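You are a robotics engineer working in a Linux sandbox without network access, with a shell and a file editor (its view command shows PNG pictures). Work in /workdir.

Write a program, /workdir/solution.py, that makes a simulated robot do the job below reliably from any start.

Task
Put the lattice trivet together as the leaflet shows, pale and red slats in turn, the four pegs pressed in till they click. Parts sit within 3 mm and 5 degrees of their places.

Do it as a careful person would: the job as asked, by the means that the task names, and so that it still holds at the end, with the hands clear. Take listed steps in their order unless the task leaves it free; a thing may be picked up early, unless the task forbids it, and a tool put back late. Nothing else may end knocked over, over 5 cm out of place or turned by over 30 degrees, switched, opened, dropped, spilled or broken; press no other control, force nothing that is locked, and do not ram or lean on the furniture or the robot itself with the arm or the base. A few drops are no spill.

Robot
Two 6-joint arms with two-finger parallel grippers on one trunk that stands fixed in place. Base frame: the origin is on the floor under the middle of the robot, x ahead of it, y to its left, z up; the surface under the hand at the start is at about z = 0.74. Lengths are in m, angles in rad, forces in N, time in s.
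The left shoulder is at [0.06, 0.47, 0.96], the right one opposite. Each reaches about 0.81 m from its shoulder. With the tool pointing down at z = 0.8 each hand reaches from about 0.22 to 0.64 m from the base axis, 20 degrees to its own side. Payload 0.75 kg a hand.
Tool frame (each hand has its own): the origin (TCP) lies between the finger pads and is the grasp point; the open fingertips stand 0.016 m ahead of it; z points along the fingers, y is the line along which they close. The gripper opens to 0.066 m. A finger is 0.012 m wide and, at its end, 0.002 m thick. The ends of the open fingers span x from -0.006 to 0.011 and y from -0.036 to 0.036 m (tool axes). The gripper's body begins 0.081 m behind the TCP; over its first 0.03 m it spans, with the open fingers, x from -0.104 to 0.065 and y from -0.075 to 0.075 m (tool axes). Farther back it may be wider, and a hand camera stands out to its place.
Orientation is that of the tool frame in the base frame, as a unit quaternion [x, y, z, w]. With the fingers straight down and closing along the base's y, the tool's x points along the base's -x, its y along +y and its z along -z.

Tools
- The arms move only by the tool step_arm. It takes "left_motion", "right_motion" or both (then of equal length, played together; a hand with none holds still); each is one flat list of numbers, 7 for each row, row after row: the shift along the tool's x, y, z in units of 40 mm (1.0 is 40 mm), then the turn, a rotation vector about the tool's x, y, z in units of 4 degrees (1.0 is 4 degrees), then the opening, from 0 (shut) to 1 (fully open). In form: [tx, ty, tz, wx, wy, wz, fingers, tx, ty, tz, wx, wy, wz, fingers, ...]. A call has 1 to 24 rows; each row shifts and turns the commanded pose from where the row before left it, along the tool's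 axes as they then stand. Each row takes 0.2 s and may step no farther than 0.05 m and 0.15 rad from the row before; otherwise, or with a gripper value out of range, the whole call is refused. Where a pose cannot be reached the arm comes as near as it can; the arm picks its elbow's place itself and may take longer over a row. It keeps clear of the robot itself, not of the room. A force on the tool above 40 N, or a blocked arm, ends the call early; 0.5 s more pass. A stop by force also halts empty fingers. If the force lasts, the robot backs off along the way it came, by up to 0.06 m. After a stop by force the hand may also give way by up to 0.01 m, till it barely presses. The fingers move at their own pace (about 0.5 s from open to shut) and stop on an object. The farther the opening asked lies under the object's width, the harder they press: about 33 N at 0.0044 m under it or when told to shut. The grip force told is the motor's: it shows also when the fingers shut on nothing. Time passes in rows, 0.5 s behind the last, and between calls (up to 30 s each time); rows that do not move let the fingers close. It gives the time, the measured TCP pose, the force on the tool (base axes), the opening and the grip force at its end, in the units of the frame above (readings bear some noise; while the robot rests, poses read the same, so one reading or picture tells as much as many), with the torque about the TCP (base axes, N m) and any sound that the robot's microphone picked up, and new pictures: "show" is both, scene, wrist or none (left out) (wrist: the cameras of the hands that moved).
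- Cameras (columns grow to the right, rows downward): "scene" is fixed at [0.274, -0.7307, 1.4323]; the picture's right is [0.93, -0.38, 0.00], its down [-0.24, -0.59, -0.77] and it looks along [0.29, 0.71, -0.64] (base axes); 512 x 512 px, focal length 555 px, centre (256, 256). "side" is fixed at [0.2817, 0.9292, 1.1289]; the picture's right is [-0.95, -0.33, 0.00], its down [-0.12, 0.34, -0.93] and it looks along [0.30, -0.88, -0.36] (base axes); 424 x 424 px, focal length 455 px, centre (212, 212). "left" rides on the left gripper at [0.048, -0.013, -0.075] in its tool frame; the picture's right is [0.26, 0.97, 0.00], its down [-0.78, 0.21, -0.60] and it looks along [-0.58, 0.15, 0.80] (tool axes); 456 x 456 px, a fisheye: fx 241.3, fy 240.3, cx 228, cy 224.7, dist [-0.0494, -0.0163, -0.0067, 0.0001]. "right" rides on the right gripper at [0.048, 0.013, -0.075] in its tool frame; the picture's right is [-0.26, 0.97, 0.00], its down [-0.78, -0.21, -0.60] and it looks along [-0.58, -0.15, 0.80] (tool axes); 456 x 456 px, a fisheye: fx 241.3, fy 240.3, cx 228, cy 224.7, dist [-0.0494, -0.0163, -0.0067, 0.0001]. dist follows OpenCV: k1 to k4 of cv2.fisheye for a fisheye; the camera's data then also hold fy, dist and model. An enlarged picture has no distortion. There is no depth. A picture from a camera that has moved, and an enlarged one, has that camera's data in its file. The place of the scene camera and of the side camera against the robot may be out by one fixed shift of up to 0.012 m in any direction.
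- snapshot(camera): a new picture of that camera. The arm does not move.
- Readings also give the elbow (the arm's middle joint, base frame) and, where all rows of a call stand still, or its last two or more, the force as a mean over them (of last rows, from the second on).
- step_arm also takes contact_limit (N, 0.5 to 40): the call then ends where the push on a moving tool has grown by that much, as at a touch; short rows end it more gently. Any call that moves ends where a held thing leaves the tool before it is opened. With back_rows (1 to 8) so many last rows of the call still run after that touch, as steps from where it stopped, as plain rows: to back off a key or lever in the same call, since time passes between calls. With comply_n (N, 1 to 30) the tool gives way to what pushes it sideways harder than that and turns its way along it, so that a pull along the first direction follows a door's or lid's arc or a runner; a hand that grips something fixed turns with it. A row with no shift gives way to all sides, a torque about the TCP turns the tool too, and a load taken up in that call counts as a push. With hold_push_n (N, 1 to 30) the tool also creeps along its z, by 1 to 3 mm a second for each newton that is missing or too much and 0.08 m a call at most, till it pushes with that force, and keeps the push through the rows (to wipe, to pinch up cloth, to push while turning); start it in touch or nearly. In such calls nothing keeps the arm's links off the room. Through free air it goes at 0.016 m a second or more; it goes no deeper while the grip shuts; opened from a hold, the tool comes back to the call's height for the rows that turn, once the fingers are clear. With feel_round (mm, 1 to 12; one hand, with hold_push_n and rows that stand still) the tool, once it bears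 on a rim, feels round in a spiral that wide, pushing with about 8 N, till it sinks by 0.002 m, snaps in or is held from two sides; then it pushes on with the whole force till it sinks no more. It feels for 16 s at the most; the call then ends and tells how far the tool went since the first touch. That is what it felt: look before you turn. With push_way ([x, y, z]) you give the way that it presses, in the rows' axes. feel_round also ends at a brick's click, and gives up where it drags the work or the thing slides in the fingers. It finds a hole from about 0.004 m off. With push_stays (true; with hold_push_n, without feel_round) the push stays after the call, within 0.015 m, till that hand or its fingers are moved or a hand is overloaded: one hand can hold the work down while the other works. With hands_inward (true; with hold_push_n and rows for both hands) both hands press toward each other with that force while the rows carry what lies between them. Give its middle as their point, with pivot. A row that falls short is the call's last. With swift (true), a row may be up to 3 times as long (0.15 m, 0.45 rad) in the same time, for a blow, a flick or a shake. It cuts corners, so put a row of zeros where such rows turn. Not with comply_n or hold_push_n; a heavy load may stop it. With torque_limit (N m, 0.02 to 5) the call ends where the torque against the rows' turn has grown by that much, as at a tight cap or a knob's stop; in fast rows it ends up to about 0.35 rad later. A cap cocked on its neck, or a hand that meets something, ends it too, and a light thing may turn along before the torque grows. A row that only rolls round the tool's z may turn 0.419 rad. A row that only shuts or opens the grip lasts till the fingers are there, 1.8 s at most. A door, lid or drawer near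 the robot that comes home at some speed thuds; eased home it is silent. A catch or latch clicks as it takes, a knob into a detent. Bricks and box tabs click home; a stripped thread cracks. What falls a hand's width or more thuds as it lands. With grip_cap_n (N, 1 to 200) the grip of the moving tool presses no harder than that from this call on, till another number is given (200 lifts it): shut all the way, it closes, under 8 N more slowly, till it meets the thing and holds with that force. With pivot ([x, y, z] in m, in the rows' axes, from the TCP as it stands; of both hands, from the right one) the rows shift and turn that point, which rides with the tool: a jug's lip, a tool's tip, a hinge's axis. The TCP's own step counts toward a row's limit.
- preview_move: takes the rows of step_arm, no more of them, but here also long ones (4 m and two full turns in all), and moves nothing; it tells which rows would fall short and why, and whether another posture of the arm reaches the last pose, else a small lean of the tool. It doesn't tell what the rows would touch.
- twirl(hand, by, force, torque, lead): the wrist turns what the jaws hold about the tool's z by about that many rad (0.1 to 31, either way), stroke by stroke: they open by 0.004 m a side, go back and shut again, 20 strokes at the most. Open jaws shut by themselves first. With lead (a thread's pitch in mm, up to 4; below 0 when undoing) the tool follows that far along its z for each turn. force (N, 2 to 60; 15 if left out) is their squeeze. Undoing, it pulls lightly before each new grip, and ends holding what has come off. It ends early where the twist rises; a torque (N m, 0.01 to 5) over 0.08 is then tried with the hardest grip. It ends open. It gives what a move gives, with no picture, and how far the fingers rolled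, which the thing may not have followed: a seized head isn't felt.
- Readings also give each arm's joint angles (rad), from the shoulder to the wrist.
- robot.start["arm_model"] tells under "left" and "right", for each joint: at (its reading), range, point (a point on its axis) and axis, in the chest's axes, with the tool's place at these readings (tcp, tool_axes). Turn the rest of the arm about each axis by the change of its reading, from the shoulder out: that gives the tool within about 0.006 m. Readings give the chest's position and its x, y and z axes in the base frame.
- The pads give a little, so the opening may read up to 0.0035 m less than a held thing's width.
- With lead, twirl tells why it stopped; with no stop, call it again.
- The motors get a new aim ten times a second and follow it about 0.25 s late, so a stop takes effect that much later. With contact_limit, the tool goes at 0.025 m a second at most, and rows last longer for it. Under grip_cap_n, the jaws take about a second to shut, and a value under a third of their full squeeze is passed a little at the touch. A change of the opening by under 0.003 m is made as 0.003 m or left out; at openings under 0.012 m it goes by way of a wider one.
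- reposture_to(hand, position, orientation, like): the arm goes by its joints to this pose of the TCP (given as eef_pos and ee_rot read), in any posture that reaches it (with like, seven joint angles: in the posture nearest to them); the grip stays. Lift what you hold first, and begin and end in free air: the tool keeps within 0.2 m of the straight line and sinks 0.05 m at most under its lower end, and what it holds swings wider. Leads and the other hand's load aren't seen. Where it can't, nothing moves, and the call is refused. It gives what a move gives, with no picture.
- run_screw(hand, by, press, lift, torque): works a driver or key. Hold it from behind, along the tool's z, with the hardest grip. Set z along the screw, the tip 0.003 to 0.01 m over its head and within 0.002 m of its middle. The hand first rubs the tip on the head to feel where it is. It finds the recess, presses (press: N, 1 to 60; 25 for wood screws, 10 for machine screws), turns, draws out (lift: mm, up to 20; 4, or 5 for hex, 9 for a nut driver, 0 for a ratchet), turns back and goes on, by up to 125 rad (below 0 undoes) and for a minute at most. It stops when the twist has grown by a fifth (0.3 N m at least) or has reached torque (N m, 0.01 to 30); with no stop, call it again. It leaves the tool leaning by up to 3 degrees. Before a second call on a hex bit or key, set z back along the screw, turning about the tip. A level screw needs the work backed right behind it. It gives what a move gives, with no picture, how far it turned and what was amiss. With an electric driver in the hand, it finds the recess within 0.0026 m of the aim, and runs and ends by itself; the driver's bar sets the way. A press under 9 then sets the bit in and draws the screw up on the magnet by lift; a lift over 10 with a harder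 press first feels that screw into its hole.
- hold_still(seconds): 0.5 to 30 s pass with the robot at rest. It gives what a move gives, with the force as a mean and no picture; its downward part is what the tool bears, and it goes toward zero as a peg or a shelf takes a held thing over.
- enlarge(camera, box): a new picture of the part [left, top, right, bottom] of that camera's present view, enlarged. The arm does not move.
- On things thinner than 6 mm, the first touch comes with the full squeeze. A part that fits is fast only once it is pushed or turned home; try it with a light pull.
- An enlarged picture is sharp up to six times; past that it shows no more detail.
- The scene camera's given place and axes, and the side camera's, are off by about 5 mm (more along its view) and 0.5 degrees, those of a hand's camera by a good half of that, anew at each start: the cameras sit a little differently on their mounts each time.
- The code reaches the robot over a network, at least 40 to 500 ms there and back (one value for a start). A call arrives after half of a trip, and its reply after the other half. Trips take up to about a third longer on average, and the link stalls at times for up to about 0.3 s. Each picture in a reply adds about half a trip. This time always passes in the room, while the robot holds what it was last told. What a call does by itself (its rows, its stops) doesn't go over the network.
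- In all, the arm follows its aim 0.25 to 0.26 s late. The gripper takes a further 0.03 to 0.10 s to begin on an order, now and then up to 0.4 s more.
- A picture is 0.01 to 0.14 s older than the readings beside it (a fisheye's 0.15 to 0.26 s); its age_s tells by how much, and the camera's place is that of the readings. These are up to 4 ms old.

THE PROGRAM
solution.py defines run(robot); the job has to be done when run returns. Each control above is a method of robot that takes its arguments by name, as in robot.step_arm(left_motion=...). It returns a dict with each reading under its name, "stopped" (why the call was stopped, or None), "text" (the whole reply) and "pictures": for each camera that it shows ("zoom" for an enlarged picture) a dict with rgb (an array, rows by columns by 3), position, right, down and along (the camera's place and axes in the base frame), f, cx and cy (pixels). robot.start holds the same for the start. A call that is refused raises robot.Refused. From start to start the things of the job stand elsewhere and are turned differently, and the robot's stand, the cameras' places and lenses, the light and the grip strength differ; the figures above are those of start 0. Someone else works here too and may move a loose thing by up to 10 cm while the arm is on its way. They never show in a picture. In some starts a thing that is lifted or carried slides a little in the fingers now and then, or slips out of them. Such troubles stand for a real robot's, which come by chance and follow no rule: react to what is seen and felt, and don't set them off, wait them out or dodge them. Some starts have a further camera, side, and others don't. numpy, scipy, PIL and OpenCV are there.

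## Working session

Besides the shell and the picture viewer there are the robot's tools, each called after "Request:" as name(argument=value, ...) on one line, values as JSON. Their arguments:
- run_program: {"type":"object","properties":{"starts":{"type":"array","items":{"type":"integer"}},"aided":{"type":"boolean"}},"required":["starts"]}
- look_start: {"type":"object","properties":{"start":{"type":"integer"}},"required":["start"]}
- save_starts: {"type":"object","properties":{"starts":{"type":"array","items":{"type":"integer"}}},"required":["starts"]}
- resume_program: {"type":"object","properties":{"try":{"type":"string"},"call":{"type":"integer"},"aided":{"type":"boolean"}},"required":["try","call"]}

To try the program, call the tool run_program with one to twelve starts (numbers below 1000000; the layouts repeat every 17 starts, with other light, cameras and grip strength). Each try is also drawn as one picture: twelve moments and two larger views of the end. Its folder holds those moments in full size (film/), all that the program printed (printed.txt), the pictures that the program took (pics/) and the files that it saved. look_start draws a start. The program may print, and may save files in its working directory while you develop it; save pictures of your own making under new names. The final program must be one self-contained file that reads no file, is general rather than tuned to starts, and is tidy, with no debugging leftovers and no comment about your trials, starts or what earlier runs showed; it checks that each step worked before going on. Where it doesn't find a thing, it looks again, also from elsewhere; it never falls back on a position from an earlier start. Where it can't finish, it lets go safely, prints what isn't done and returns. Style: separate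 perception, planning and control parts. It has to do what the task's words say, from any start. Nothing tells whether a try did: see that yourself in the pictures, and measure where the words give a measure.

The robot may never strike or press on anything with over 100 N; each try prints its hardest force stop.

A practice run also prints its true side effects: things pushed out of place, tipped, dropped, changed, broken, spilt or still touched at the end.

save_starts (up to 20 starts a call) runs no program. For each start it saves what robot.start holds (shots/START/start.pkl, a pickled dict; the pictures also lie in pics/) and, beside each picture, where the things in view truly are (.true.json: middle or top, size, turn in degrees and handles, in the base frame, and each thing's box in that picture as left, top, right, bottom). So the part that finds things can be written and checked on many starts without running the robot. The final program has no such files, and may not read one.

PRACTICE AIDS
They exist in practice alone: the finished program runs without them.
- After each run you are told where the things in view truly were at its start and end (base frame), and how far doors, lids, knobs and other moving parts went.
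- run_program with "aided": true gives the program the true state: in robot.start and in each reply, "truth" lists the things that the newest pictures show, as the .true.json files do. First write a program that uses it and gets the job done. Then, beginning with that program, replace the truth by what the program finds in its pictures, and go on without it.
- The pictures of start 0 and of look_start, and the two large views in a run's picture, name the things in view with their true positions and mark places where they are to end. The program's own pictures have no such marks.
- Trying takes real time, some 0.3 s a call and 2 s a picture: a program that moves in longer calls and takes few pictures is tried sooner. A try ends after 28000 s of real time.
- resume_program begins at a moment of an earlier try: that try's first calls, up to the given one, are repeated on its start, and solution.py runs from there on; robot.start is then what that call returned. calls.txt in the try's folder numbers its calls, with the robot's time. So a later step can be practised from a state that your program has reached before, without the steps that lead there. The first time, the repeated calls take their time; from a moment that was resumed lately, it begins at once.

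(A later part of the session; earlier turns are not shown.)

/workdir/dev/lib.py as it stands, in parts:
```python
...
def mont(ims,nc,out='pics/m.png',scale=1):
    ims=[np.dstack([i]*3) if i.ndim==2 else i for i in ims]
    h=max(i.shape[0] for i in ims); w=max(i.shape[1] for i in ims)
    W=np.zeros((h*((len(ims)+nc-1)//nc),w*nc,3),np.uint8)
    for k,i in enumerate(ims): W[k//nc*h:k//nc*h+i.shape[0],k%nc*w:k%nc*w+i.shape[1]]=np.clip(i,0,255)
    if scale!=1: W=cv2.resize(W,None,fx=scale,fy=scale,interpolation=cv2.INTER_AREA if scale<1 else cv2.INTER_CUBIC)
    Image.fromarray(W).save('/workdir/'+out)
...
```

```bash
cd /workdir; cat src/p4_plan.py
```

```text
# =============================================================================
# Planning: clearance, routes and views
# =============================================================================

EASY_STRETCH, FULL_STRETCH = 0.555, 0.594
DOWN = spin(Y, np.pi)


@functools.lru_cache(None)
def hand_at(millimetres):
    return Hand(millimetres * MM)


def hand_for(gap):
    return hand_at(round(gap / MM))


def clearance(points, things, margins=0.0, enough=0.02, floor=TABLE):
    """How far each set of points stays from the table and the things, up to enough."""
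    flat = points.reshape(-1, 3)
    gaps = flat[:, 2] - floor
    extents = [thing.extent + np.array([[-1], [1]]) * (enough + np.max(margins)) for thing in things]
    low = np.flatnonzero(flat[:, 2] < max((extent[1, 2] for extent in extents), default=0))
    x, y, z = np.ascontiguousarray(flat[low].T)
    for thing, ((x0, y0, _), (x1, y1, z1)) in zip(things, extents):
        near = low[(z < z1) & (x > x0) & (x < x1) & (y > y0) & (y < y1)]
        local = apply(inverse(thing.pose), flat[near])
        for box in thing.shape.boxes if len(near) else ():
            gaps[near] = np.minimum(gaps[near], box_distance(local, box))
    return np.minimum((gaps.reshape(points.shape[:-1]) - margins).min(-1), enough)


def hand_clearance(tools, gap, things, **options):
    hand = hand_for(gap)
    return clearance(apply(tools, hand.points), things, hand.margins, **options)


def strain(arm, tools):
    """How hard it is for the arm to take up tool poses; infinite where it can't."""
    costs = np.full(tools.shape[:-2], np.inf)
    able = arm.kinematics.reaches(tools, FULL_STRETCH)
    joints = arm.kinematics.joints(tools[able])
    room = np.minimum(joints - JOINT_LOW, JOINT_HIGH - joints).min(-1)
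    stretch = (arm.kinematics.stretch(tools[able]) - EASY_STRETCH) / (FULL_STRETCH - EASY_STRETCH)
    costs[able] = 2 * np.maximum(stretch, 0) ** 2 + 4 * np.maximum(0.25 - room, 0) + 0.1 * np.abs(joints[:, 3])
    return costs


def plan_route(arm, goal, things):
    """Joint postures that lead to a goal with the hand and its load clear of the things."""
    start, best = arm.joints, (-np.inf, None)
    for lift in (0, 0.1, 0.2, 0.35, 0.5):
        raised = np.array([0, -lift, 0, 0, 0, 0])
        path = np.array([start, start + raised, goal + raised, goal])
        tools = arm.kinematics.tool(np.vstack([np.linspace(a, b, n) for a, b, n in zip(path, path[1:], (5, 40, 5))]))
        room = hand_clearance(tools, arm.gap, things)
        if arm.load:
            room = np.minimum(room, clearance(apply(tools @ arm.load.pose, arm.load.shape.points), things))
        spare = (room - min(0.018, room[0] - MM, room[-1] - MM)).min()
        best = max(best, (spare, path[1:] if lift else path[-1:]), key=lambda option: option[0])
        if spare >= 0:
            break
    if best[0] < -0.01:
        raise Trouble("no free way for the arm")
    return best[1]


def plan_view(arm, points, things, distance, side=Z):
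    """Joints from which the hand camera sees the points, as nearly as it can from one side."""
    centre = points.mean(0)
    yaw, lean, heading, aim = combinations(np.arange(18) * 20, (0, 15, 30, 45), np.arange(8) * 45, (5, 20, 35))
    turns = spin(Z, heading * DEG) @ spin(Y, lean * DEG) @ spin(Z, yaw * DEG) @ DOWN
    tools = shift(centre) @ turns @ shift(-arm.mount[:3, 3] - distance * turn(np.outer(-aim * DEG, Y)) @ Z)
    costs = strain(arm, tools)
    tools, costs = tools[costs < 2], costs[costs < 2]
    cameras, joints = tools @ arm.mount, arm.kinematics.joints(tools)
    free = arm.lens.open_pixels(arm.mount, FULL_OPENING, 6).astype(np.uint8)
    if len(tools):
        hidden = 1 - sample(free, arm.lens.project(apply(inverse(cameras), points)), cv2.INTER_NEAREST).mean(1)
        askew = np.arccos(np.clip(unit(cameras[:, :3, 3] - centre) @ side, -1, 1))
        costs = 0.3 * costs + 4 * hidden + askew + 0.03 * np.abs(joints - arm.joints).sum(1)
    for batch in np.array_split(np.argsort(costs), 10):
        clear = batch[hand_clearance(tools[batch], FULL_OPENING, things) >= 0.02]
        if len(clear):
            return joints[clear[0]]
    return None


def rest_posture(arm):
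    sign = arm.kinematics.sign
    return arm.kinematics.joints(flat_pose(0.34, -sign * 0.54, 1.0, -sign * 0.25) @ DOWN)


# =============================================================================
# Planning: grasps
# =============================================================================

class Grasps:
    """Tool poses in a shape's frame, the widths between the pads, and how poor each grasp is."""

    def __init__(self, poses, widths, costs):
        self.poses, self.widths, self.costs = poses, np.broadcast_to(widths, costs.shape), costs


def pinch(lean, behind):
    """The tool pointing down at a lean, with the origin this far behind its fingertips."""
    return spin(Y, lean) @ DOWN @ shift(np.multiply.outer(behind, Z) - FINGERTIP)


def pinch_top(offset, top, depth, lean):
    """The tool leaning along x, with its lowest corner this deep under the top."""
    height = top - depth + 0.006 * np.cos(lean) + FINGERTIP_HALF_WIDTH * np.abs(np.sin(lean))
    return flat_pose(offset, 0, height, 0) @ pinch(lean, 0.006)


@functools.lru_cache(None)
def grasps_of(shape):
    if shape is PEG:
        lean, behind, on_shaft = combinations(np.arange(-180, 180, 6) * DEG, np.array([3, 5, 7]) * MM, (0, 1))
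        poses = flat_pose(0, 0, -0.020 * on_shaft, 0) @ pinch(lean, behind)
        sound = (on_shaft == 0) | (np.abs(lean) > 55 * DEG)
        costs = 150 * (0.007 - behind) + 0.3 * on_shaft
        return Grasps(poses[sound], np.where(on_shaft, 0.008, 0.018)[sound], costs[sound])
    face, lean, offset = combinations(np.arange(2 if shape is END_BAR else 4), np.arange(-48, 49, 6) * DEG, shape.teeth)
    height, width = shape.size[2 - face % 2], shape.size[1 + face % 2]
    poses = spin(X, face * np.pi / 2) @ pinch_top(offset, height / 2, np.minimum(height - 0.0025, 0.013), lean)
    return Grasps(poses, width, 1.2 * lean ** 2 + 5 * (offset / shape.size[0]) ** 2)


def grasp_costs(arm, tools, widths, things, play):
    """The cost of tool poses at which the fingers stand this far open on each side."""
    costs = np.where(tools[..., 2, 2] < -0.45, strain(arm, tools), np.inf)
    for width in np.unique(widths):
        able = np.isfinite(costs) & (widths == width)
        room = hand_clearance(tools[able], width + 2 * play, things, enough=0.005)
        costs[able] += np.where(room > 0.001, 100 * (0.005 - room), np.inf)
    return costs


# =============================================================================
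# Planning: from where a part lies to its place
# =============================================================================

PICK_PLAY, RELEASE_PLAY, HANDOVER_PLAY = 0.003, 0.002, 0.006
HANDOVER_COST = 2.5
MEETING_SPOT = np.array([0.36, 0, 0.89])


def release_place(scene, step):
    """Where the hand lets go of a step's part: pegs are pressed the last of their way."""
    shape, place = STEPS[step]
    return scene.frame.pose @ shift(0.007 * Z * (shape is PEG)) @ place


def fitting_options(arm, scene, steps, poses, widths):
    """For each step and way round: the part's pose, and the cost of each grasp there."""
    places = np.array([release_place(scene, step) @ STEPS[step][0].symmetries for step in steps])
    return places, grasp_costs(arm, places[:, :, None] @ poses, widths, scene.things(), RELEASE_PLAY)


def fitting_costs(arms, scene, steps):
    """For each arm, the cost of fitting the part of one of these steps with each grasp."""
    grasps = grasps_of(STEPS[steps[0]][0])
    return {arm: fitting_options(arm, scene, steps, grasps.poses, grasps.widths)[1].min((0, 1)) for arm in arms}


def plan_fitting(arm, scene, steps):
    """The cost, the step and the pose for the part in the hand."""
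    places, costs = fitting_options(arm, scene, steps, inverse(arm.load.pose)[None], arm.gap)
    best = np.unravel_index(np.argmin(costs), costs.shape)[:2]
    return costs.min(), steps[best[0]], places[best]


def meeting_tools(arm):
    """Poses in which an arm can hold a part out to the other one."""
    heading, lean, roll = combinations(np.arange(-60, 61, 20), np.arange(15, 91, 15), np.arange(18) * 20)
    turns = spin(Z, (heading + 90 * arm.kinematics.sign) * DEG) @ spin(Y, -lean * DEG) @ DOWN @ spin(Z, roll * DEG)
    tools = np.vstack([shift(MEETING_SPOT + rise * Z) @ turns for rise in (-0.03, 0.04)])
    costs = strain(arm, tools) + 3 * (tools[:, 2, 3] - MEETING_SPOT[2])
    return tools[costs < 0.6], costs[costs < 0.6]


def plan_handover(giver, taker, load, width, scene, onward, twice=True):
    """The cost from here on, the giver's pose, and the taker's grasp and its width."""
    shape, grasps = load.shape, grasps_of(load.shape)
    takes = (shape.symmetries[::1 + (shape is PEG), None] @ grasps.poses).reshape(-1, 4, 4)
    kinds = np.arange(len(takes)) % len(grasps.poses)
    later = np.minimum(onward[taker], onward[giver].min() + HANDOVER_COST if twice else np.inf)
    costs = (grasps.costs + later)[kinds]
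    costs[(load.pose @ takes)[:, 2, 2] > 0.3] = np.inf
    for gap in np.unique(grasps.widths):
        able = np.isfinite(costs) & (grasps.widths[kinds] == gap)
        room = hand_clearance(load.pose @ takes[able], gap + 2 * HANDOVER_PLAY, [Thing(hand_for(width + 0.01), pose())],
                              enough=0.012, floor=-np.inf)
        costs[able] += np.where(room > 0.003, 60 * (0.012 - room), np.inf)
    best = np.argsort(costs)[:min(150, np.isfinite(costs).sum())]
    gives, efforts = meeting_tools(giver)
    things = scene.things()
    clear = np.minimum(hand_clearance(gives, width, things), clearance(apply(gives @ load.pose, shape.points), things))
    gives, efforts = gives[clear > 0.018], efforts[clear > 0.018]
    tools = (gives @ load.pose)[:, None] @ takes[best]
    facing = taker.kinematics.sign * tools[..., 1, 2] > 0.25
    totals = np.where(facing, costs[best] + efforts[:, None], np.inf)
    totals[facing] += np.maximum(strain(taker, tools[facing]), strain(taker, tools[facing] @ shift(-0.06 * Z)))
    for _ in range(8 * totals.size and 8):
        give, take = np.unravel_index(np.argmin(totals), totals.shape)
        cost, kind = totals[give, take], kinds[best[take]]
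        if not np.isfinite(cost):
            break
        if hand_clearance(tools[give, take][None], FULL_OPENING, things)[0] < 0.015:
            totals[give, take] = np.inf
            continue
        if later[kind] < onward[taker][kind]:
            held = Thing(shape, inverse(takes[best[take]]))
            cost += plan_handover(taker, giver, held, grasps.widths[kind], scene, onward, False)[0] - later[kind]
        if np.isfinite(cost):
            return cost + HANDOVER_COST, gives[give], takes[best[take]], grasps.widths[kind]
        totals[:, kinds[best] == kind] = np.inf
    return np.inf, None, None, None


def plan_pick(arms, scene, steps):
    """The arm, the loose part, the grasp and its width that lead best to one of these steps."""
    shape = STEPS[steps[0]][0]
    grasps, onward = grasps_of(shape), fitting_costs(arms, scene, steps)
    rolls = np.array([0] if shape is PEG else [0, -8, 8, -16, 16, -24, 24]) * DEG
    poses = (spin(X, rolls)[:, None] @ shape.symmetries).reshape(-1, 1, 4, 4) @ grasps.poses
    options = []
    for arm, part in itertools.product(arms, [part for part in scene.loose if part.shape is shape]):
        tools = part.pose @ poses
        costs = grasp_costs(arm, tools, grasps.widths, scene.things(without=part), PICK_PLAY) + grasps.costs
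        costs += np.repeat(12 * np.abs(rolls), len(shape.symmetries))[:, None] + 4 * tools[..., 2, 1] ** 2
        ways, costs = costs.argmin(0), costs.min(0)
        for kind in np.flatnonzero(np.isfinite(costs)):
            choice = (arm, part, poses[ways[kind], kind], grasps.widths[kind])
            options.append((costs[kind], onward[arm][kind], kind, choice))
    best = min([(cost + later, choice) for cost, later, _, choice in options], key=lambda o: o[0], default=(np.inf,))
    tried = set()
    for cost, _, kind, (arm, part, grasp, width) in sorted(options, key=lambda option: option[0]):
        family = (arm, width, tuple(np.round(grasps.poses[kind, :3, 2] * 1.5)), round(grasps.poses[kind, 0, 3] / 0.03))
        if cost + HANDOVER_COST < best[0] - 0.3 and family not in tried and len(tried) < 8:
            tried.add(family)
            load, taker = Thing(shape, inverse(grasps.poses[kind])), arms[arm is arms[0]]
            cost += plan_handover(arm, taker, load, width, scene, onward)[0]
            best = min(best, (cost, (arm, part, grasp, width)), key=lambda option: option[0])
    if not np.isfinite(best[0]):
        raise Trouble(f"no way to bring a {shape.name} to its place")
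    return best[1]


# =============================================================================
# Planning: dragging the frame into both arms' reach
# =============================================================================
# Places on the table are complex numbers here, headings complex numbers of length one.

STROKE_STEP, STROKE_COST = 0.012, 0.6
FRICTION_RADIUS = 0.13
WALL_GRIPS = np.array([complex(x, y) for x in np.linspace(-0.1, 0.1, 7) for y in (-0.080, 0.080)])


def as_complex(points):
    return points[..., 0] + 1j * points[..., 1]


def lean_strain(arm, spots, axes, leans):
    """A quick guess of the cost to work at spots with the hand leaning along axes."""
    home = as_complex(arm.kinematics.shoulder) - spots
    along = np.abs(home if axes is None else (home * axes.conj()).real)
    costs = []
    for lean in np.array(leans) * DEG:
        back, drop = HAND * np.sin(lean), HAND * (1 - np.cos(lean))
        stretch = np.sqrt(np.abs(home) ** 2 - 2 * back * along + back ** 2 + drop ** 2)
        over = np.maximum(stretch - EASY_STRETCH, 0) / (FULL_STRETCH - EASY_STRETCH)
        costs.append(2 * over * np.minimum(over, 1) + 1.2 * lean ** 2)
    return np.min(costs, 0)


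def awkwardness(arms, spots, headings, steps):
    """How hard these steps are with the frame at these spots and headings."""
    total = 0
    for shape, place in steps:
        axes, leans = (None, (0, 25, 42)) if shape is PEG else (headings * as_complex(place[:3, 0]), (6, 20, 34))
        costs = [lean_strain(arm, spots + headings * as_complex(place[:3, 3]), axes, leans) for arm in arms]
        by_hand = {"runner": (0, 1.5), "end bar": (0, 0), "peg": (0, 0)}.get(shape.name, (1.5, 0))
        total = total + np.minimum(costs[0] + by_hand[0], costs[1] + by_hand[1])
    return total


def room_map(table, things):
    """How far each cell of the map lies from the things and the table's edge."""
    free = table.astype(np.uint8)
    for thing in things:
        cells = (thing.points[:, 1::-1] - MAP_CORNER[::-1]) / MAP_CELL
        cv2.fillConvexPoly(free, cv2.convexHull(np.round(cells).astype(np.int32)), 0)
    return cv2.distanceTransform(free, cv2.DIST_L2, 5) * MAP_CELL


def room_at(room, spots):
    cells = (spots - complex(*MAP_CORNER)) / MAP_CELL + (0.5 + 0.5j)
    return room[np.clip(cells.real.astype(int), 0, MAP_SHAPE[0] - 1), np.clip(cells.imag.astype(int), 0, MAP_SHAPE[1] - 1)]


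def strokes_from(arms, spot, heading, room):
    """Every straight pull at the frame's wall that is free: its grip, its way and its effort."""
    outline = np.unique(as_complex(box_points(FRAME.bounds, 0.02)))
    outline = outline[(np.abs(outline.real) > 0.144) | (np.abs(outline.imag) > 0.084)]
    least = min(0.008, room_at(room, spot + heading * outline).min())
    grips, pulls = combinations(WALL_GRIPS, STROKE_STEP * np.exp(1j * np.arange(24) * 15 * DEG))
    headings = np.full((len(grips), 1), heading)
    for _ in range(16):
        swing = ((headings[:, -1] * grips).conj() * pulls).imag / (FRICTION_RADIUS ** 2 + np.abs(grips) ** 2)
        headings = np.c_[headings, headings[:, -1] * np.exp(1j * swing)]
    hands = (spot + heading * grips)[:, None] + np.outer(pulls, np.arange(17))
    spots = hands - headings * grips[:, None]
    efforts = np.min([np.maximum.accumulate(lean_strain(arm, hands, headings, (0, 15, 30)), 1) for arm in arms], 0)
    gaps = room_at(room, spots[..., None] + headings[..., None] * outline).min(-1)
    free = np.logical_and.accumulate((gaps >= least) & (efforts < 1.6), 1)
    stroke, length = np.nonzero(free[:, 2:])
    length += 2
    efforts = 0.3 * efforts[stroke, length] + 40 * np.maximum(0.02 - gaps[stroke, length], 0) ** 1.2
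    ways = [(grips[i], spots[i, :n + 1], headings[i, :n + 1]) for i, n in zip(stroke, length)]
    return ways, spots[stroke, length], headings[stroke, length], efforts


def plan_drags(arms, place, steps, room):
    """Series of up to three strokes with what they cost, best first; one is to leave the frame be."""
    spot, heading = as_complex(place[:3, 3]), as_complex(place[:3, 0])
    plans = [(awkwardness(arms, np.array([spot]), np.array([heading]), steps)[0], [])]
    beam = [(0, [], spot, heading)]
    for _ in range(3):
        grown = {}
        for spent, strokes, spot, heading in beam:
            ways, spots, headings, efforts = strokes_from(arms, spot, heading, room)
            costs = spent + STROKE_COST + efforts + awkwardness(arms, spots, headings, steps)
            for i in np.argsort(costs)[:400]:
                cell = (np.round(spots[i] / 0.02), round(np.angle(headings[i] ** 2) / (16 * DEG)))
                if costs[i] < grown.get(cell, [np.inf])[0]:
                    grown[cell] = (costs[i], spent + STROKE_COST + efforts[i], strokes + [ways[i]], spots[i], headings[i])
        best = sorted(grown.values(), key=lambda entry: entry[0])[:24]
        plans += [(entry[0], entry[2]) for entry in best]
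        beam = [entry[1:] for entry in best]
    return sorted(plans, key=lambda plan: plan[0])


def stroke_places(stroke):
    _, spots, headings = stroke
    return flat_pose(spots.real, spots.imag, TABLE + FRAME_HEIGHT, np.angle(headings))


def plan_stroke(arms, stroke, scene):
    """The arm and its tool poses for a stroke, or None."""
    places, grip = stroke_places(stroke), stroke[0]
    flips, leans = combinations((0, np.pi), np.arange(-36, 37, 6) * DEG)
    grasps = flat_pose(grip.real, grip.imag, 0, flips) @ pinch_top(0, 0, 0.015, leans)
    tools = places @ grasps[:, None]
    options = []
    for arm in arms:
        costs = grasp_costs(arm, tools, 0.010, scene.things(without=scene.frame, fitted=False), 0.003).max(1)
        costs += grasp_costs(arm, tools[:, 0], 0.010, scene.things(), 0.003) + leans ** 2
        costs[np.ptp(arm.kinematics.joints(tools), axis=1).max(1) > 2.5] = np.inf
        options.append((costs.min(), arm, tools[np.argmin(costs)]))
    cost, arm, tools = min(options, key=lambda option: option[0])
    return (arm, tools) if np.isfinite(cost) else None
```

```bash
cd /workdir; cat src/p5_arm.py src/p6_skills.py; for f in dev/r4.py dev/harness.py dev/truth.py dev/setup.py dev/lib.py build.py; do echo "#### $f"; cat $f; done
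```

```text
# =============================================================================
# Control: one arm
# =============================================================================

FAST, SLOW = 0.04, 0.002


class Link:
    """The robot, and the readings that it gave last."""

    def __init__(self, robot):
        self.robot, self.reply = robot, robot.start

    def call(self, control, **arguments):
        try:
            self.reply = {**self.reply, **getattr(self.robot, control)(**arguments)}
        except self.robot.Refused as refusal:
            raise Trouble(f"{control} was refused: {refusal}") from None
        return self.reply


class Arm:
    """Moves one arm to true poses, making up for its joints' offsets, sag and friction."""

    FRICTION = np.array([2.4, 5.8, 6.3, 2.2, 2.9, 2.8]) * 1e-3
    SLACK = np.array([0.5, 1.5, 1.5, 1.5, 2.0, 1.5]) * 1e-3
    ROW_SHIFT, ROW_TURN, MOST_ROWS = 0.04, 4 * DEG, 24

    def __init__(self, link, side):
        self.link, self.side = link, side
        self.nominal = self.kinematics = Kinematics(side)
        self.lens = Lens(link.reply["pictures"][side])
        self.mount = inverse(self.read_tool) @ camera_pose(link.reply["pictures"][side])
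        self.command = self.joints
        self.ways, self.trim = np.zeros((2, 6))
        self.opening = 1.0
        self.load = None

    def reading(self, name):
        return np.array(self.link.reply[f"{self.side}_{name}"])

    @property
    def read_tool(self):
        return pose(Rotation.from_quat(self.reading("ee_rot")).as_matrix(), self.reading("eef_pos"))

    @property
    def joints(self):
        return self.nominal.joints(self.read_tool)

    @property
    def tool(self):
        return self.kinematics.tool(self.joints)

    @property
    def gap(self):
        return float(self.reading("finger_gap"))

    @property
    def force(self):
        return self.reading("wrist_force")

    @property
    def held(self):
        """The load in the base frame."""
        return Thing(self.load.shape, self.tool @ self.load.pose)

    def picture(self, calibrated=True):
        return Picture(self, self.link.call("snapshot", camera=self.side)["pictures"][self.side], calibrated)

    def lead(self, joints):
        """How far the command has to be ahead of joints that move in their present ways."""
        load = self.kinematics.shoulder_load(joints)
        sag = np.array([0, 0.002 + 0.0032 * load, 0.0055, 0, 0, 0])
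        return self.ways * (self.FRICTION + [0, 0.002 * load, 0, 0, 0, 0]) - sag + self.trim

    def reposture(self, command):
        """Goes by the joints to a posture in free air; this also makes the command known."""
        goal = self.nominal.tool(command)
        self.link.call("reposture_to", hand=self.side, position=goal[:3, 3].tolist(),
                       orientation=Rotation.from_matrix(goal[:3, :3]).as_quat().tolist(),
                       like=np.insert(command, 2, 0).tolist())
        self.command, self.trim = command, np.zeros(6)

    def lose_track(self):
        """Takes the command to lie where the arm has come to rest."""
        self.ways, self.trim = np.zeros((2, 6))
        self.command = self.joints + self.lead(self.joints)

    def send(self, commands, still=1, **options):
        """Plays joint commands as rows; tells whether they ran to their end."""
        poses = self.nominal.tool(np.array([self.command] + list(commands) + list(commands[-1:]) * still))
        steps = twist_of(inverse(poses[:-1]) @ poses[1:])
        rows = np.c_[steps[:, 3:] / self.ROW_SHIFT, steps[:, :3] / self.ROW_TURN, np.full(len(steps), self.opening)]
        self.command = commands[-1]
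        for batch in np.array_split(rows, -(-len(rows) // self.MOST_ROWS)):
            if self.link.call("step_arm", **{self.side + "_motion": batch.ravel().tolist()}, **options)["stopped"]:
                self.lose_track()
                return False
        return True

    def rows_between(self, start, end, pace):
        """Joint commands from start to end that move the tool by at most pace each."""
        tools = self.nominal.tool(np.linspace(start, end, 9))
        steps = twist_of(inverse(tools[:-1]) @ tools[1:])
        count = 8 * max(norm(steps[:, 3:]).max() / pace, norm(steps[:, :3]).max() / min(0.135, 6 * pace))
        return list(np.linspace(start, end, int(count) + 2)[1:])

    def follow(self, path, pace=FAST, **options):
        """Moves through true joint postures."""
        joints, commands = self.joints, [self.command]
        for goal in path:
            moving = np.abs(goal - joints) > np.where((goal - joints) * self.ways > 0, 0, self.SLACK)
            self.ways = np.where(moving, np.sign(goal - joints), self.ways)
            commands += self.rows_between(commands[-1], joints + self.lead(joints), max(pace, 2 * SLOW))[:-1]
            joints = np.where(moving, goal, joints)
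            commands += self.rows_between(commands[-1], joints + self.lead(joints), pace)
        return self.send(commands[1:], **options)

    def line(self, goal, pace=FAST / 2, **options):
        """Moves the tool straight to a pose."""
        step = twist_of(inverse(self.tool) @ goal)
        count = int(max(norm(step[3:]) / 0.015, norm(step[:3]) / 0.1)) + 1
        tools = between(self.tool, goal, np.arange(1, count + 1) / count)
        return self.follow(self.kinematics.joints(tools), pace, **options)

    def ease(self, goal, **options):
        """Moves slowly through free air to a pose, and learns from how far it misses."""
        done = self.line(goal, SLOW, **options)
        self.trim += 0.6 * done * np.clip(self.kinematics.joints(goal) - self.joints, -0.02, 0.02)
        return done

    def slide(self, offsets, pace=SLOW, **options):
        """Shifts the command through these offsets in the base frame, without turning it."""
        commands = [self.command]
        for target in self.kinematics.joints(shift(offsets) @ self.kinematics.tool(self.command)):
            commands += self.rows_between(commands[-1], target, pace)
        return self.send(commands[1:], **options)

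    def grip(self, gap, **options):
        """Opens or shuts the fingers towards a gap."""
        self.opening = float(np.clip(gap / FULL_OPENING, 0, 1))
        self.send([self.command], **options)


# =============================================================================
# Control: the hands' skills
# =============================================================================

HOVER = 0.045
TOUCH = 14


class Hands:
    """What the two arms can do; each skill checks its outcome and updates the scene."""

    def __init__(self, robot):
        self.link, self.scene = Link(robot), Scene()
        self.arms = [Arm(self.link, side) for side in ("left", "right")]

    def other(self, arm):
        return self.arms[arm is self.arms[0]]

    def obstacles(self, arm):
        other = self.other(arm)
        return self.scene.things() + [Thing(hand_for(other.gap), other.tool)] + ([other.held] if other.load else [])

    def travel(self, arm, joints):
        if not arm.follow(plan_route(arm, joints, self.obstacles(arm)), pace=0.03 if arm.load else 0.045):
            raise Trouble(f"the {arm.side} arm was stopped on its way: {self.link.reply['stopped']}")

    def rest(self, arm):
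        if np.abs(arm.joints - rest_posture(arm)).max() > 0.1:
            self.travel(arm, rest_posture(arm))

    def hover(self, arm, tool):
        """Takes the tool to a pose in free air, with the other arm out of the way."""
        self.rest(self.other(arm))
        self.travel(arm, arm.kinematics.joints(tool))
        arm.reposture(arm.command - arm.trim)

    def view(self, arm, points, distance, side=Z, calibrated=True):
        """A picture of the points, or None where the arm can't take one."""
        joints = plan_view(arm, points, self.scene.things(), distance, side)
        if joints is None:
            return None
        self.hover(arm, arm.kinematics.tool(joints))
        return arm.picture(calibrated)

    def close_on(self, arm, tool, width, things):
        """Goes in along the fingers, as far open as there is room for, and grips."""
        plays = [play for play in (0.009, 0.007, 0.005, 0.004)
                 if hand_clearance(tool[None], width + 2 * play, things, floor=-np.inf)[0] > 0.002]
        arm.opening = (width + 2 * max(plays, default=PICK_PLAY)) / FULL_OPENING
        arm.line(tool @ shift(-0.030 * Z))
        arm.ease(tool @ shift(-0.018 * Z))
        arm.line(tool, SLOW, contact_limit=TOUCH)
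        note('close_on', twist_of(inverse(tool) @ arm.tool) * 1000, self.link.reply['stopped'])
        if norm(arm.tool[:3, 3] - tool[:3, 3]) < 0.005:
            arm.grip(0)
            note('gap', arm.gap)
            if width - 0.0045 < arm.gap < width + 0.005:
                return
        self.let_go(arm, width)
        raise Trouble("the fingers missed their hold")

    def let_go(self, arm, width):
        """Opens a little, draws back along the fingers, and opens fully."""
        arm.load = None
        arm.grip(width + 2 * RELEASE_PLAY + 0.002)
        arm.line(arm.tool @ shift(-0.025 * Z))
        arm.opening = 1.0
        arm.line(shift(0.015 * Z) @ arm.tool @ shift(-0.025 * Z), still=2)

    def pick(self, arm, part, grasp, width):
        self.hover(arm, shift(0.015 * Z) @ part.pose @ grasp @ shift(-HOVER * Z))
        things = self.scene.things(without=part)
        picture = arm.picture()
        seen = fit_resting([picture], part, 20, things)
        note('pick', part.shape.name, seen.score, seen.seen, twist_of(inverse(part.pose) @ seen.pose) * 1000, picture=picture, things=[seen])
        if seen.score < 0.45:
            raise Trouble(f"the {part.shape.name} is not where it was")
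        part.pose = seen.pose
        self.close_on(arm, part.pose @ grasp, width, things)
        self.scene.loose.remove(part)
        arm.load = Thing(part.shape, inverse(grasp))
        arm.line(shift(0.05 * Z) @ arm.tool)
        self.check_load(arm)

    def check_load(self, arm):
        """Measures how the part sits in the fingers."""
        picture = arm.picture()
        seen = fit_held(picture, arm.held)
        note('load', seen.score, seen.seen, twist_of(inverse(arm.held.pose) @ seen.pose) * 1000, arm.gap, picture=picture, things=[seen])
        if arm.gap < 0.003:
            raise Trouble(f"the {arm.load.shape.name} has left the hand")
        if seen.score > 0.4:
            arm.load.pose = inverse(arm.tool) @ seen.pose
        return picture

    def check_frame(self, picture, pixels=10):
        """Measures the frame's place anew."""
        scene, arm = self.scene, picture.arm
        around = [arm.held] if arm.load else []
        seen = fit_frame([picture], scene.frame.pose, pixels, scene.fitted.values(), around, (0.004, 0.004, 0.05, 0.01, 0.01, 0.002))
        note('frame', seen.score, seen.seen, twist_of(inverse(scene.frame.pose) @ seen.pose) * 1000, picture=picture, things=[seen])
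        scene.frame.pose = seen.pose

    def drag(self, arm, tools):
        self.hover(arm, shift(0.015 * Z) @ tools[0] @ shift(-HOVER * Z))
        before = self.scene.frame.pose
        self.check_frame(arm.picture())
        tools = self.scene.frame.pose @ inverse(before) @ tools
        self.close_on(arm, tools[0], 0.010, self.scene.things(without=self.scene.frame))
        grasp = inverse(self.scene.frame.pose) @ arm.tool
        arm.follow(arm.kinematics.joints(tools[1:]), pace=0.012)
        note('drag', twist_of(inverse(tools[-1]) @ arm.tool) * 1000, arm.force, self.link.reply['stopped'])
        self.scene.frame.pose = arm.tool @ inverse(grasp)
        self.let_go(arm, 0.016)
#### dev/r4.py
ENTRIES={
 RUNNER:(2.2,[(2.5,0,29),(2.5,0,25),(2.5,1.5,23.5),(2.5,-1.5,21.5),(2.5,0,20),(-3,0,18),(-3,0,15),(-3,1.5,13.5),(-3,-1.5,11.5),(-1,0,10)]),
 PALE_SLAT:(0,[(0,0,20),(0,0,17),(1,1,15),(-1,-1,13),(1,-1,11),(-1,1,9),(1,1,7),(0,0,5)]),
 END_BAR:(0,[(0,0,6),(0,0,3)]),
 PEG:(0,[(0,0,21),(0,0,19),(1,0,17),(0,1,16),(-1,0,15),(0,-1,14),(0,0,12),(1,0,7),(0,1,5),(-1,0,4),(0,-1,3),(0,0,2)])}
ENTRIES[RED_SLAT]=ENTRIES[PALE_SLAT]
def off(f,seat):
    sy=seat@f.shape.symmetries; d=inverse(sy)@f.pose; k=np.argmin(norm(rotvec(d))); return twist_of(d[k])*1000
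def fit(h,arm,steps):
    sc=h.scene; shape=arm.load.shape
    c,step,place=plan_fitting(arm,sc,steps); note('fit',shape.name,step,c,arm.side)
    local=inverse(sc.frame.pose)@place
    h.hover(arm,shift(.045*Z)@place@inverse(arm.load.pose))
    h.check_frame(h.check_load(arm)); seat=sc.frame.pose@local
    pitch,W=ENTRIES[shape]; e=-np.sign((inverse(seat)@shift(arm.kinematics.shoulder))[0,3])
    def tool(w): return seat@shift(np.array(w)*[e,1,1]*MM)@spin(Y,-e*pitch*DEG)@inverse(arm.load.pose)
    arm.ease(shift(.007*Z)@tool(W[0])); e1=off(arm.held,shift(.007*Z)@tool(W[0])@arm.load.pose)
    arm.ease(tool(W[0])); note('e0',e1,off(arm.held,tool(W[0])@arm.load.pose),arm.force)
    arm.follow(arm.kinematics.joints(np.array([tool(w) for w in W[1:]])),SLOW)
    note('in',off(arm.held,seat),arm.force)
    arm.line(tool((0,0,0 if shape is not RUNNER else 1)),SLOW,contact_limit=8)
    p=arm.picture(); f=fit_held(p,arm.held); note('down',off(arm.held,seat),'seen',off(f,seat),f.match,arm.force,picture=p,things=[f])
    width=arm.gap
    if shape is RUNNER:
        arm.grip(.016); here=arm.tool
        arm.follow(arm.kinematics.joints(np.array([here@shift(y*Y*MM) for y in (4,-4,0)])),SLOW)
    h.let_go(arm,width)
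    p=arm.picture(); sc.fitted[step]=Thing(shape,local); h.check_frame(p,4)
    seat=sc.frame.pose@sc.fitted.pop(step).pose
    f=fit_edges([p],Thing(shape,seat),4,(.05,.05,.05,.005,.005,.005),sc.things(),by_material=False)
    note('result',off(f,seat),f.match,f.seen,picture=p,things=[f])
    sc.fitted[step]=Thing(shape,local); steps.remove(step)
def run(robot):
    h=restore(robot,'/workdir/runs/012_start1/cp_72.pkl'); sc=h.scene
    for steps in ([0,1,2],[3,4,5],[6,7]):
        while steps:
            arm,part,grasp,width=plan_pick(h.arms,sc,steps); h.pick(arm,part,grasp,width)
            fit(h,arm,steps)
        checkpoint(h,'group')
#### dev/harness.py
import pickle,sys,time,os
np.set_printoptions(precision=1,suppress=True,linewidth=200)
NOTES=open('notes.txt','a'); COUNT=[0]; SHOTS=[0]; TRUTH={}
def draw(p,things,scale=1,around=()):
    im=cv2.resize(p.rgb,None,fx=scale,fy=scale,interpolation=cv2.INTER_CUBIC).copy()
    for t in things:
        e=EdgeSamples(p,t.shape,t.pose,around)
        for (u,v),pol in zip(e.pixels*scale,e.polarity): im[max(0,int(v-.5)):int(v+1.5),max(0,int(u-.5)):int(u+1.5)]=(0,160,255) if pol else (0,255,0)
    return im
def pack(p): return dict(side=p.arm.side,joints=p.joints,data=p.data,kin=p.arm.kinematics.__dict__,mount=p.arm.mount,gap=p.arm.gap)
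def note(*a,picture=None,things=()):
    tag=''
    if picture is not None:
        SHOTS[0]+=1; tag=f'[n{SHOTS[0]:03d}]'
        cv2.imwrite(f'n{SHOTS[0]:03d}.png',draw(picture,things,2)[...,::-1])
        pickle.dump(dict(pack(picture),things=[(t.shape.name,t.pose) for t in things]),open(f'n{SHOTS[0]:03d}.pkl','wb'))
    print(f'#{COUNT[0]}',tag,*[f'{x:.3f}' if isinstance(x,float) else x for x in a],file=NOTES,flush=True)
_call=Link.call
def _counted(self,control,**kw):
    COUNT[0]+=1; r=_call(self,control,**kw)
    if r.get('truth'): TRUTH['last']=r['truth']
    if r.get('stopped') or 'click' in r['text'] or 'thud' in r['text']: note('   reply',r['stopped'],[l for l in r['text'].split('\n') if 'click' in l or 'thud' in l][:2])
    return r
Link.call=_counted
SHAPES={s.name:s for s in (FRAME,RUNNER,PALE_SLAT,RED_SLAT,END_BAR,PEG)}
def dump_thing(t): return (t.shape.name if t.shape.name in SHAPES else (t.shape.name,t.shape.size),t.pose)
def load_thing(d): return Thing(SHAPES[d[0]],d[1]) if isinstance(d[0],str) else block(d[0][0],d[1],d[0][1])
def checkpoint(h,name):
    sc=h.scene
    st=dict(count=COUNT[0],shots=SHOTS[0],table=sc.table,frame=sc.frame.pose,fixtures=[dump_thing(t) for t in sc.fixtures],loose=[dump_thing(t) for t in sc.loose],fitted={k:dump_thing(t) for k,t in sc.fitted.items()},
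        arms=[dict({k:v for k,v in a.__dict__.items() if k not in('link','kinematics','nominal','lens','load')},kin=a.kinematics.__dict__,lens=a.lens.__dict__,load=a.load and dump_thing(a.load)) for a in h.arms],reply={k:v for k,v in h.link.reply.items() if k!='pictures'})
    pickle.dump(st,open(f'cp_{COUNT[0]}.pkl','wb')); note('== checkpoint',name)
def restore(robot,path):
    st=pickle.load(open(path,'rb')); h=Hands.__new__(Hands); h.link=Link(robot); h.scene=sc=Scene(); COUNT[0]=st['count']; SHOTS[0]=st['shots']; h.arms=[]
    sc.table=st['table']; sc.frame=Thing(FRAME,st['frame']); sc.fixtures=[load_thing(t) for t in st['fixtures']]; sc.loose=[load_thing(t) for t in st['loose']]; sc.fitted={k:load_thing(t) for k,t in st['fitted'].items()}
    for d in st['arms']:
        a=Arm.__new__(Arm); a.__dict__.update(d); a.link=h.link; a.nominal=Kinematics(a.side); a.kinematics=Kinematics(a.side); a.kinematics.__dict__.update(d['kin']); del a.kin
        a.lens=Lens.__new__(Lens); a.lens.__dict__.update(d['lens']); a.load=d['load'] and load_thing(d['load']); a.trim=getattr(a,'trim',np.zeros(6)); h.arms.append(a)
    return h
MOVES=open('moves.pkl','ab')
_follow=Arm.follow
def _logged(self,path,pace=FAST,**kw):
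    kw['pace']=pace
    d=dict(n=COUNT[0],side=self.side,q0=self.joints,c0=self.command,w0=self.ways,trim=self.trim.copy(),path=np.array(path),kw=kw,load=self.load and self.load.shape.name)
    done=_follow(self,path,**kw); d.update(q1=self.joints,c1=self.command,w1=self.ways,done=done,force=self.force,err=twist_of(inverse(self.kinematics.tool(path[-1]))@self.tool),t=self.link.reply['clock'])
    pickle.dump(d,MOVES); MOVES.flush(); return done
Arm.follow=_logged
#### dev/truth.py
SH={'long dark runner':RUNNER,'pale slat':PALE_SLAT,'red slat':RED_SLAT,'end bar':END_BAR,'brass peg':PEG}
def truth_scene(truth):
    sc=Scene(); xs=map_points(0)
    for t in truth:
        n=t['name']; c=np.array(t['centre']) if 'centre' in t else None
        if n=='trivet frame': sc.frame=Thing(FRAME,flat_pose(*c[:2],.765,t['yaw']*DEG))
        elif 'board' in n:
            w=flat_pose(*c[:2],.74,t['yaw']*DEG+np.pi/2); sc.fixtures.append(block('board',w,(.33,.24,.01)))
            if 'runner' in n: sc.fixtures.append(block('holder',w@shift([-.005,.098,.01]),(.2,.03,.028))); bx=c[0]; mid=c[1]-.297
            else: bx=c[0]; mid=c[1]+.297
        elif n in SH:
            sh=SH[n]; yaw=t['yaw']*DEG+(np.pi/2 if n=='end bar' else 0); w=flat_pose(*c,yaw)
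            if sh is PEG: w=w@spin(Y,t['tilt']*DEG)@shift([0,0,.0125])
            elif t['tilt']>60: w=w@spin(X,t['tilt']*DEG)
            sc.loose.append(Thing(sh,w))
    names=[t['name'] for t in truth]
    if 'runner board' not in names:
        w=flat_pose(bx,mid+.297,.74,0); sc.fixtures+=[block('board',w,(.33,.24,.01)),block('holder',w@shift([-.005,.098,.01]),(.2,.03,.028))]
    if 'slat board' not in names: sc.fixtures.append(block('board',flat_pose(bx,mid-.297,.74,0),(.33,.24,.01)))
    sc.fixtures+=[block('leaflet',flat_pose(bx+.265,mid,.74,0),(.193,.42,.265)),block('cloth',flat_pose(.695,.567,.74,0),(.17,.175,.035)),block('cloth',flat_pose(.675,-.545,.74,0),(.17,.17,.07))]
    sc.table=(xs[...,0]>bx-.33)&(np.abs(xs[...,1])<.62)
    return sc
#### dev/setup.py
def align(f,ref):
    if f.pose[:3,0]@ref[:3,0]<0:
        A=np.diag([-1,-1,1,-1,-1,1.]); f.pose=f.pose@spin(Z,np.pi); f.information=A@f.information@A
    return f
def sight(h,S,stay,n,calibrated):
    pics={}
    for a in h.arms:
        pics[a]=[]
        for k in range(n):
            az=k*2.4+stay; p=h.view(a,apply(h.scene.frame.pose,FRAME.edges[::12,:3]),[.17,.25,.2,.28][k%4],np.array([.5*np.cos(az),.5*np.sin(az),.866]),calibrated)
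            if p: pics[a].append(p)
        if not calibrated: a.mount=locate_camera(a,pics[a])
        for p in pics[a]:
            f=find_frame(p)
            if f: S.append(Sighting(p,align(f,h.scene.frame.pose),stay))
    places,mis=calibrate(h.arms,S); note('cal',mis); h.scene.frame.pose=places[stay]
def setup(robot):
    h=Hands(robot); th={}
    for t in robot.start['truth']: th[(t['name'],tuple(t['centre']))]=t
    h.scene=sc=truth_scene(list(th.values())); f0=sc.frame.pose
    for a in h.arms: a.reposture(rest_posture(a))
    S=[]; sight(h,S,0,5,False); note('gauge',twist_of(inverse(f0)@sc.frame.pose)*1000)
    for k in range(4):
        c,st=plan_drags(h.arms,sc.frame.pose,STEPS,room_map(sc.table,sc.fixtures+sc.loose))[0]
        note('drags',c,len(st))
        if not st: break
        arm,tools=plan_stroke(h.arms,st[0],sc); want=stroke_places(st[0]); note('stroke',arm.side,st[0][0],want[0,:2,3]*1000,yaw_of(want[0])/DEG,want[-1,:2,3]*1000,yaw_of(want[-1])/DEG)
        h.drag(arm,tools)
        f=align(find_frame(h.view(arm,apply(sc.frame.pose,FRAME.edges[::12,:3]),.22)),sc.frame.pose); sc.frame.pose=f.pose
        note('after',f.pose[:2,3]*1000,yaw_of(f.pose)/DEG)
    sight(h,S,1,3,True)
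    checkpoint(h,'frame')
    return h
#### dev/lib.py
import sys,pickle,glob,time; sys.path.insert(0,'/workdir')
import build
exec(compile(build.source(),'SRC','exec'))
from PIL import Image
np.set_printoptions(precision=2,suppress=True,linewidth=200)
def mont(ims,nc,out='pics/m.png',scale=1):
    ims=[np.dstack([i]*3) if i.ndim==2 else i for i in ims]
    h=max(i.shape[0] for i in ims); w=max(i.shape[1] for i in ims)
    W=np.zeros((h*((len(ims)+nc-1)//nc),w*nc,3),np.uint8)
    for k,i in enumerate(ims): W[k//nc*h:k//nc*h+i.shape[0],k%nc*w:k%nc*w+i.shape[1]]=np.clip(i,0,255)
    if scale!=1: W=cv2.resize(W,None,fx=scale,fy=scale,interpolation=cv2.INTER_AREA if scale<1 else cv2.INTER_CUBIC)
    Image.fromarray(W).save('/workdir/'+out)
S10=[0,2,3,4,6,7,9,13,15,16]
def d10(s): return pickle.load(open(f'/workdir/runs/010_start{s}/log.pkl','rb'))
class FakeRobot: pass
def fake_arms(s):
    R=FakeRobot(); R.start=pickle.load(open(f'/workdir/shots/{s}/start.pkl','rb'))
    return {k:Arm(Link(R),k) for k in('left','right')}
def pic_of(arms,d,cal=True):
    a=arms[d['side']]; a.link.reply=d['r']; return Picture(a,d['pic'],cal)
def draw(p,things,scale=1,around=(),im=None):
    im=cv2.resize(p.rgb if im is None else im,None,fx=scale,fy=scale,interpolation=cv2.INTER_CUBIC).copy()
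    for t in things:
        e=EdgeSamples(p,t.shape,t.pose,around)
        for (u,v),pol in zip(e.pixels*scale,e.polarity): im[max(0,int(v-.5)):int(v+1.5),max(0,int(u-.5)):int(u+1.5)]=(0,0,255) if pol else (0,200,0)
    return im
def align(where,ref):
    return where@spin(Z,np.pi) if where[:3,0]@ref[:3,0]<0 else where
def cal10(s,D=None,verbose=False,only=None):
    D=D or d10(s); arms=fake_arms(s); F=pickle.load(open('/workdir/dev/frames10.pkl','rb'))[s]; S=[]; ref=None
    for k,a in arms.items(): a.mount=locate_camera(a,[pic_of(arms,d,False) for d in D['log'] if d['side']==k][:9])
    for k,side,q,T,info,sc,seen in F:
        if only and not only(k,side): continue
        p=pic_of(arms,D['log'][k],False); w=p.pose@T
        if norm(w[:2,3]-[.5,0])>.2: continue
        if ref is None: ref=w
        if w[:3,0]@ref[:3,0]<0:
            w=w@spin(Z,np.pi); A=np.diag([-1,-1,1,-1,-1,1.]); info=A@info@A
        f=Thing(FRAME,w); f.information=info
        S.append(Sighting(p,f,int(s==3 and np.linalg.norm(w[:2,3]-[.517,-.034])<.045)))
    t=time.time(); places,mis=calibrate(list(arms.values()),S)
    if verbose:
        tf=[t for t in D['truth'] if 'frame' in t['name']][0]
        print(s,round(time.time()-t,2),'frame err',(places[0][:2,3]-tf['centre'][:2])*1000,round(wrap(yaw_of(places[0])-tf['yaw']*DEG,np.pi)/DEG,1),'mis',np.round(mis).astype(int))
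        for a in arms.values(): print('   ',np.r_[a.kinematics.offsets,twist_of(inverse(a.nominal.base)@a.kinematics.base),twist_of(inverse(a.nominal.hand)@a.kinematics.hand)].__mul__(1000).round(1))
        E=np.array([twist_of(inverse(places[x.stay])@x.pose) for x,m in zip(S,mis) if m<6]); print('    rms',E.std(0)*1000)
    return D,arms,places,S
SH={'long dark runner':RUNNER,'pale slat':PALE_SLAT,'red slat':RED_SLAT,'end bar':END_BAR,'brass peg':PEG}
def true_things(truth,only_flat=True):
    out=[]
    for t in truth:
        if t['name'] in SH and (not only_flat or (t['tilt']==0 and t['name']!='brass peg')):
            x=Thing(SH[t['name']],flat_pose(*t['centre'],t['yaw']*DEG+(np.pi/2 if t['name']=='end bar' else 0))); x.tilt=t['tilt']; out.append(x)
    return out
def load_cal(s):
    arms=fake_arms(s); c,places=pickle.load(open('/workdir/dev/cal10.pkl','rb'))[s]
    for k,a in arms.items(): a.kinematics.__dict__; a.kinematics=Kinematics(k); a.kinematics.__dict__.update(c[k][0]); a.mount=c[k][1]
    return d10(s),arms,places
exec(open('/workdir/dev/truth.py').read())
import json
def shot_truth(s):
    th={}
    for f in glob.glob(f'/workdir/shots/{s}/pics/*.true.json'):
        for t in json.load(open(f))['things']: th[(t['name'],tuple(t['centre']))]=t
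    return list(th.values())
def top_view(sc,extra=(),scale=1):
    im=np.dstack([sc.table*60]*3).astype(np.uint8).copy()
    col={'dark':(150,90,60),'pale':(255,255,200),'red':(255,0,0),'brass':(255,220,0),'grey':(100,200,255),'wood':(120,120,120)}
    for t in sc.things()+list(extra):
        c=(t.points[:,1::-1]-MAP_CORNER[::-1])/MAP_CELL
        cv2.polylines(im,[cv2.convexHull(np.round(c).astype(np.int32))],True,col[t.shape.material])
    return im[::-1,::-1][30:370,70:630].copy()
SHAPES={s.name:s for s in (FRAME,RUNNER,PALE_SLAT,RED_SLAT,END_BAR,PEG)}
class FakeArm:
    def __init__(s,d):
        s.side,s.joints,s.mount,s.gap=d['side'],d['joints'],d['mount'],d['gap']; s.kinematics=Kinematics(s.side); s.kinematics.__dict__.update(d['kin']); s.tool=s.kinematics.tool(s.joints); s.lens=Lens(d['data'])
def unpack(d): return Picture(FakeArm(d),d['data'])
def noted(run,n):
    d=pickle.load(open(glob.glob(f'/workdir/runs/{run}/n{n:03d}.pkl')[0],'rb'))
    return unpack(d),[Thing(SHAPES[k],w) for k,w in d['things'] if k in SHAPES]
def moves(run):
    out=[]
    with open(glob.glob(f'/workdir/runs/{run}/moves.pkl')[0],'rb') as f:
        try:
            while True: out.append(pickle.load(f))
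        except EOFError: return out
#### build.py
import sys,glob
parts=sorted(glob.glob('/workdir/src/p*.py'))
def source(): return ''.join(open(f).read() for f in parts)
if __name__=='__main__':
    s=source()
    for f in sys.argv[1:]: s+='\n\n'+open(f).read()
    open('/workdir/solution.py','w').write(s.rstrip('\n')+'\n')
```

```bash
cd /workdir; tail -30 runs/027_start1/notes.txt; ls runs/027_start1 | head -100 | tr '\n' ' '; tail -15 runs/027_start1/calls.txt | cut -c1-200
```

```text
#177  close_on [ 0.7  3.2  3.8 -0.3  0.8  1.1] None
#178  gap 0.011
#180 [n032] load 0.878 0.369 [ 15.3 -54.5  17.2  -0.9   0.1   2. ] 0.011
#180  fit pale slat 4 0.004 right
#183 [n033] load 0.489 0.355 [ 3.3 -7.7 -0.1 -1.5  0.   0.4] 0.011
#183 [n034] frame 0.792 0.434 [-4.5 -1.3  0.1 -0.7  0.  -0.1]
#185  e0 [ 1.9 -3.7  3.8  0.4  0.6 -0.6] [ 0.9 -1.2 -5.3  1.3 -0.2 -0. ] [-5.8 -9.9  0.8]
#187  in [-1.2 -0.3  5.   0.1 -0.2  7.6] [ 5.2  9.1 -2.3]
#188     reply stopped in row 8 (right hand): the force on the tool changed by as much as was asked; the commanded pose now lies on the row's line, as far along as the tool got []
#189 [n035] down [-2.1 -2.2  7.6  0.  -0.3  6.2] seen [-2.  13.   5.2 -0.2 -0.4  5.5] 0.802 [3.3 4.6 0.1]
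#193 [n036] frame 0.871 0.513 [ 0.3 -1.1 -2.9  0.2  0.1  0.1]
#193 [n037] result [-72.2  -4.8   5.9   1.7  -2.5  -2.9] 0.894 0.533
#196 [n038] pick pale slat 0.919 0.629 [ 8.4 -6.6 -5.4 -2.8 -1.1 -2. ]
#199  close_on [-2.8  0.1 -0.5  0.5  0.4 -0.1] None
#200  gap 0.011
#202 [n039] load 0.595 0.356 [-9.5  8.8  5.2  3.5  0.3  1.2] 0.011
#202  fit pale slat 3 0.011 right
#206 [n040] load 0.420 0.357 [-11.7   0.2  -4.   -0.3   0.3  -1.1] 0.011
#206 [n041] frame 0.686 0.309 [ 0.2 -2.3  2.3 -0.2 -0.3 -0.6]
#208  e0 [-1.9  3.9 -2.8 -0.8 -1.2  0.4] [ 1.8  0.4  4.6  1.3  0.3 -1.2] [0.  2.8 1.6]
#210  in [ 2.1 -3.9  2.5 -0.2  0.9  4.1] [0.4 2.  2.3]
#212 [n042] down [ 2.2 -3.9  2.4 -0.2  0.7  0.4] seen [  6.2 -27.3  -4.4   0.2   1.2  -0.9] 0.602 [0.4 0.9 1.4]
#216 [n043] frame 0.411 0.463 [ 1.4  1.2 -2.8  0.1  0.   0.1]
#216 [n044] result [33.6 35.1  2.2 -1.4  1.6 -3.8] 0.745 0.525
#216  == checkpoint group
#219 [n045] pick red slat 0.884 0.655 [  1.3   2.9 -11.3   2.3   0.1  -0.8]
#222  close_on [-7.   3.2 -7.5  0.3  0.2 -0.7] None
#223  gap 0.011
#224     reply stopped in row 7 (right hand): the held thing left the tool; the commanded pose is now the measured one []
#225 [n046] load 0.518 0.300 [ 34.2 -88.1 -27.3   7.7  -0.3  -4.6] 0.000
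calls.txt cp_148.pkl cp_216.pkl film film.png moves.pkl n003.pkl n003.png n004.pkl n004.png n005.pkl n005.png n006.pkl n006.png n007.pkl n007.png n008.pkl n008.png n009.pkl n009.png n010.pkl n010.png n011.pkl n011.png n012.pkl n012.png n013.pkl n013.png n014.pkl n014.png n015.pkl n015.png n016.pkl n016.png n017.pkl n017.png n018.pkl n018.png n019.pkl n019.png n020.pkl n020.png n021.pkl n021.png n022.pkl n022.png n023.pkl n023.png n024.pkl n024.png n025.pkl n025.png n026.pkl n026.png n027.pkl n027.png n028.pkl n028.png n029.pkl n029.png n030.pkl n030.png n031.pkl n031.png n032.pkl n032.png n033.pkl n033.png n034.pkl n034.png n035.pkl n035.png n036.pkl n036.png n037.pkl n037.png n038.pkl n038.png n039.pkl n039.png n040.pkl n040.png n041.pkl n041.png n042.pkl n042.png n043.pkl n043.png n044.pkl n044.png n045.pkl n045.png n046.pkl n046.png notes.txt pics printed.txt solution.py 211 428.7 s step_arm
212 428.9 s snapshot
213 430.4 s step_arm
214 432.0 s step_arm
215 433.6 s step_arm
216 433.8 s snapshot
217 437.2 s step_arm
218 438.0 s reposture_to
219 438.1 s snapshot
220 440.1 s step_arm
221 442.2 s step_arm
222 445.0 s step_arm
223 446.3 s step_arm
224 448.9 s step_arm
225 449.0 s snapshot
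```

```bash
cd /workdir; python3 -c "
from dev.lib import *
ims=[cv2.imread(f'runs/027_start1/n{n:03d}.png')[...,::-1] for n in (45,46)]
mont(ims,2,scale=.55)
"
```

```text
(no output)
```

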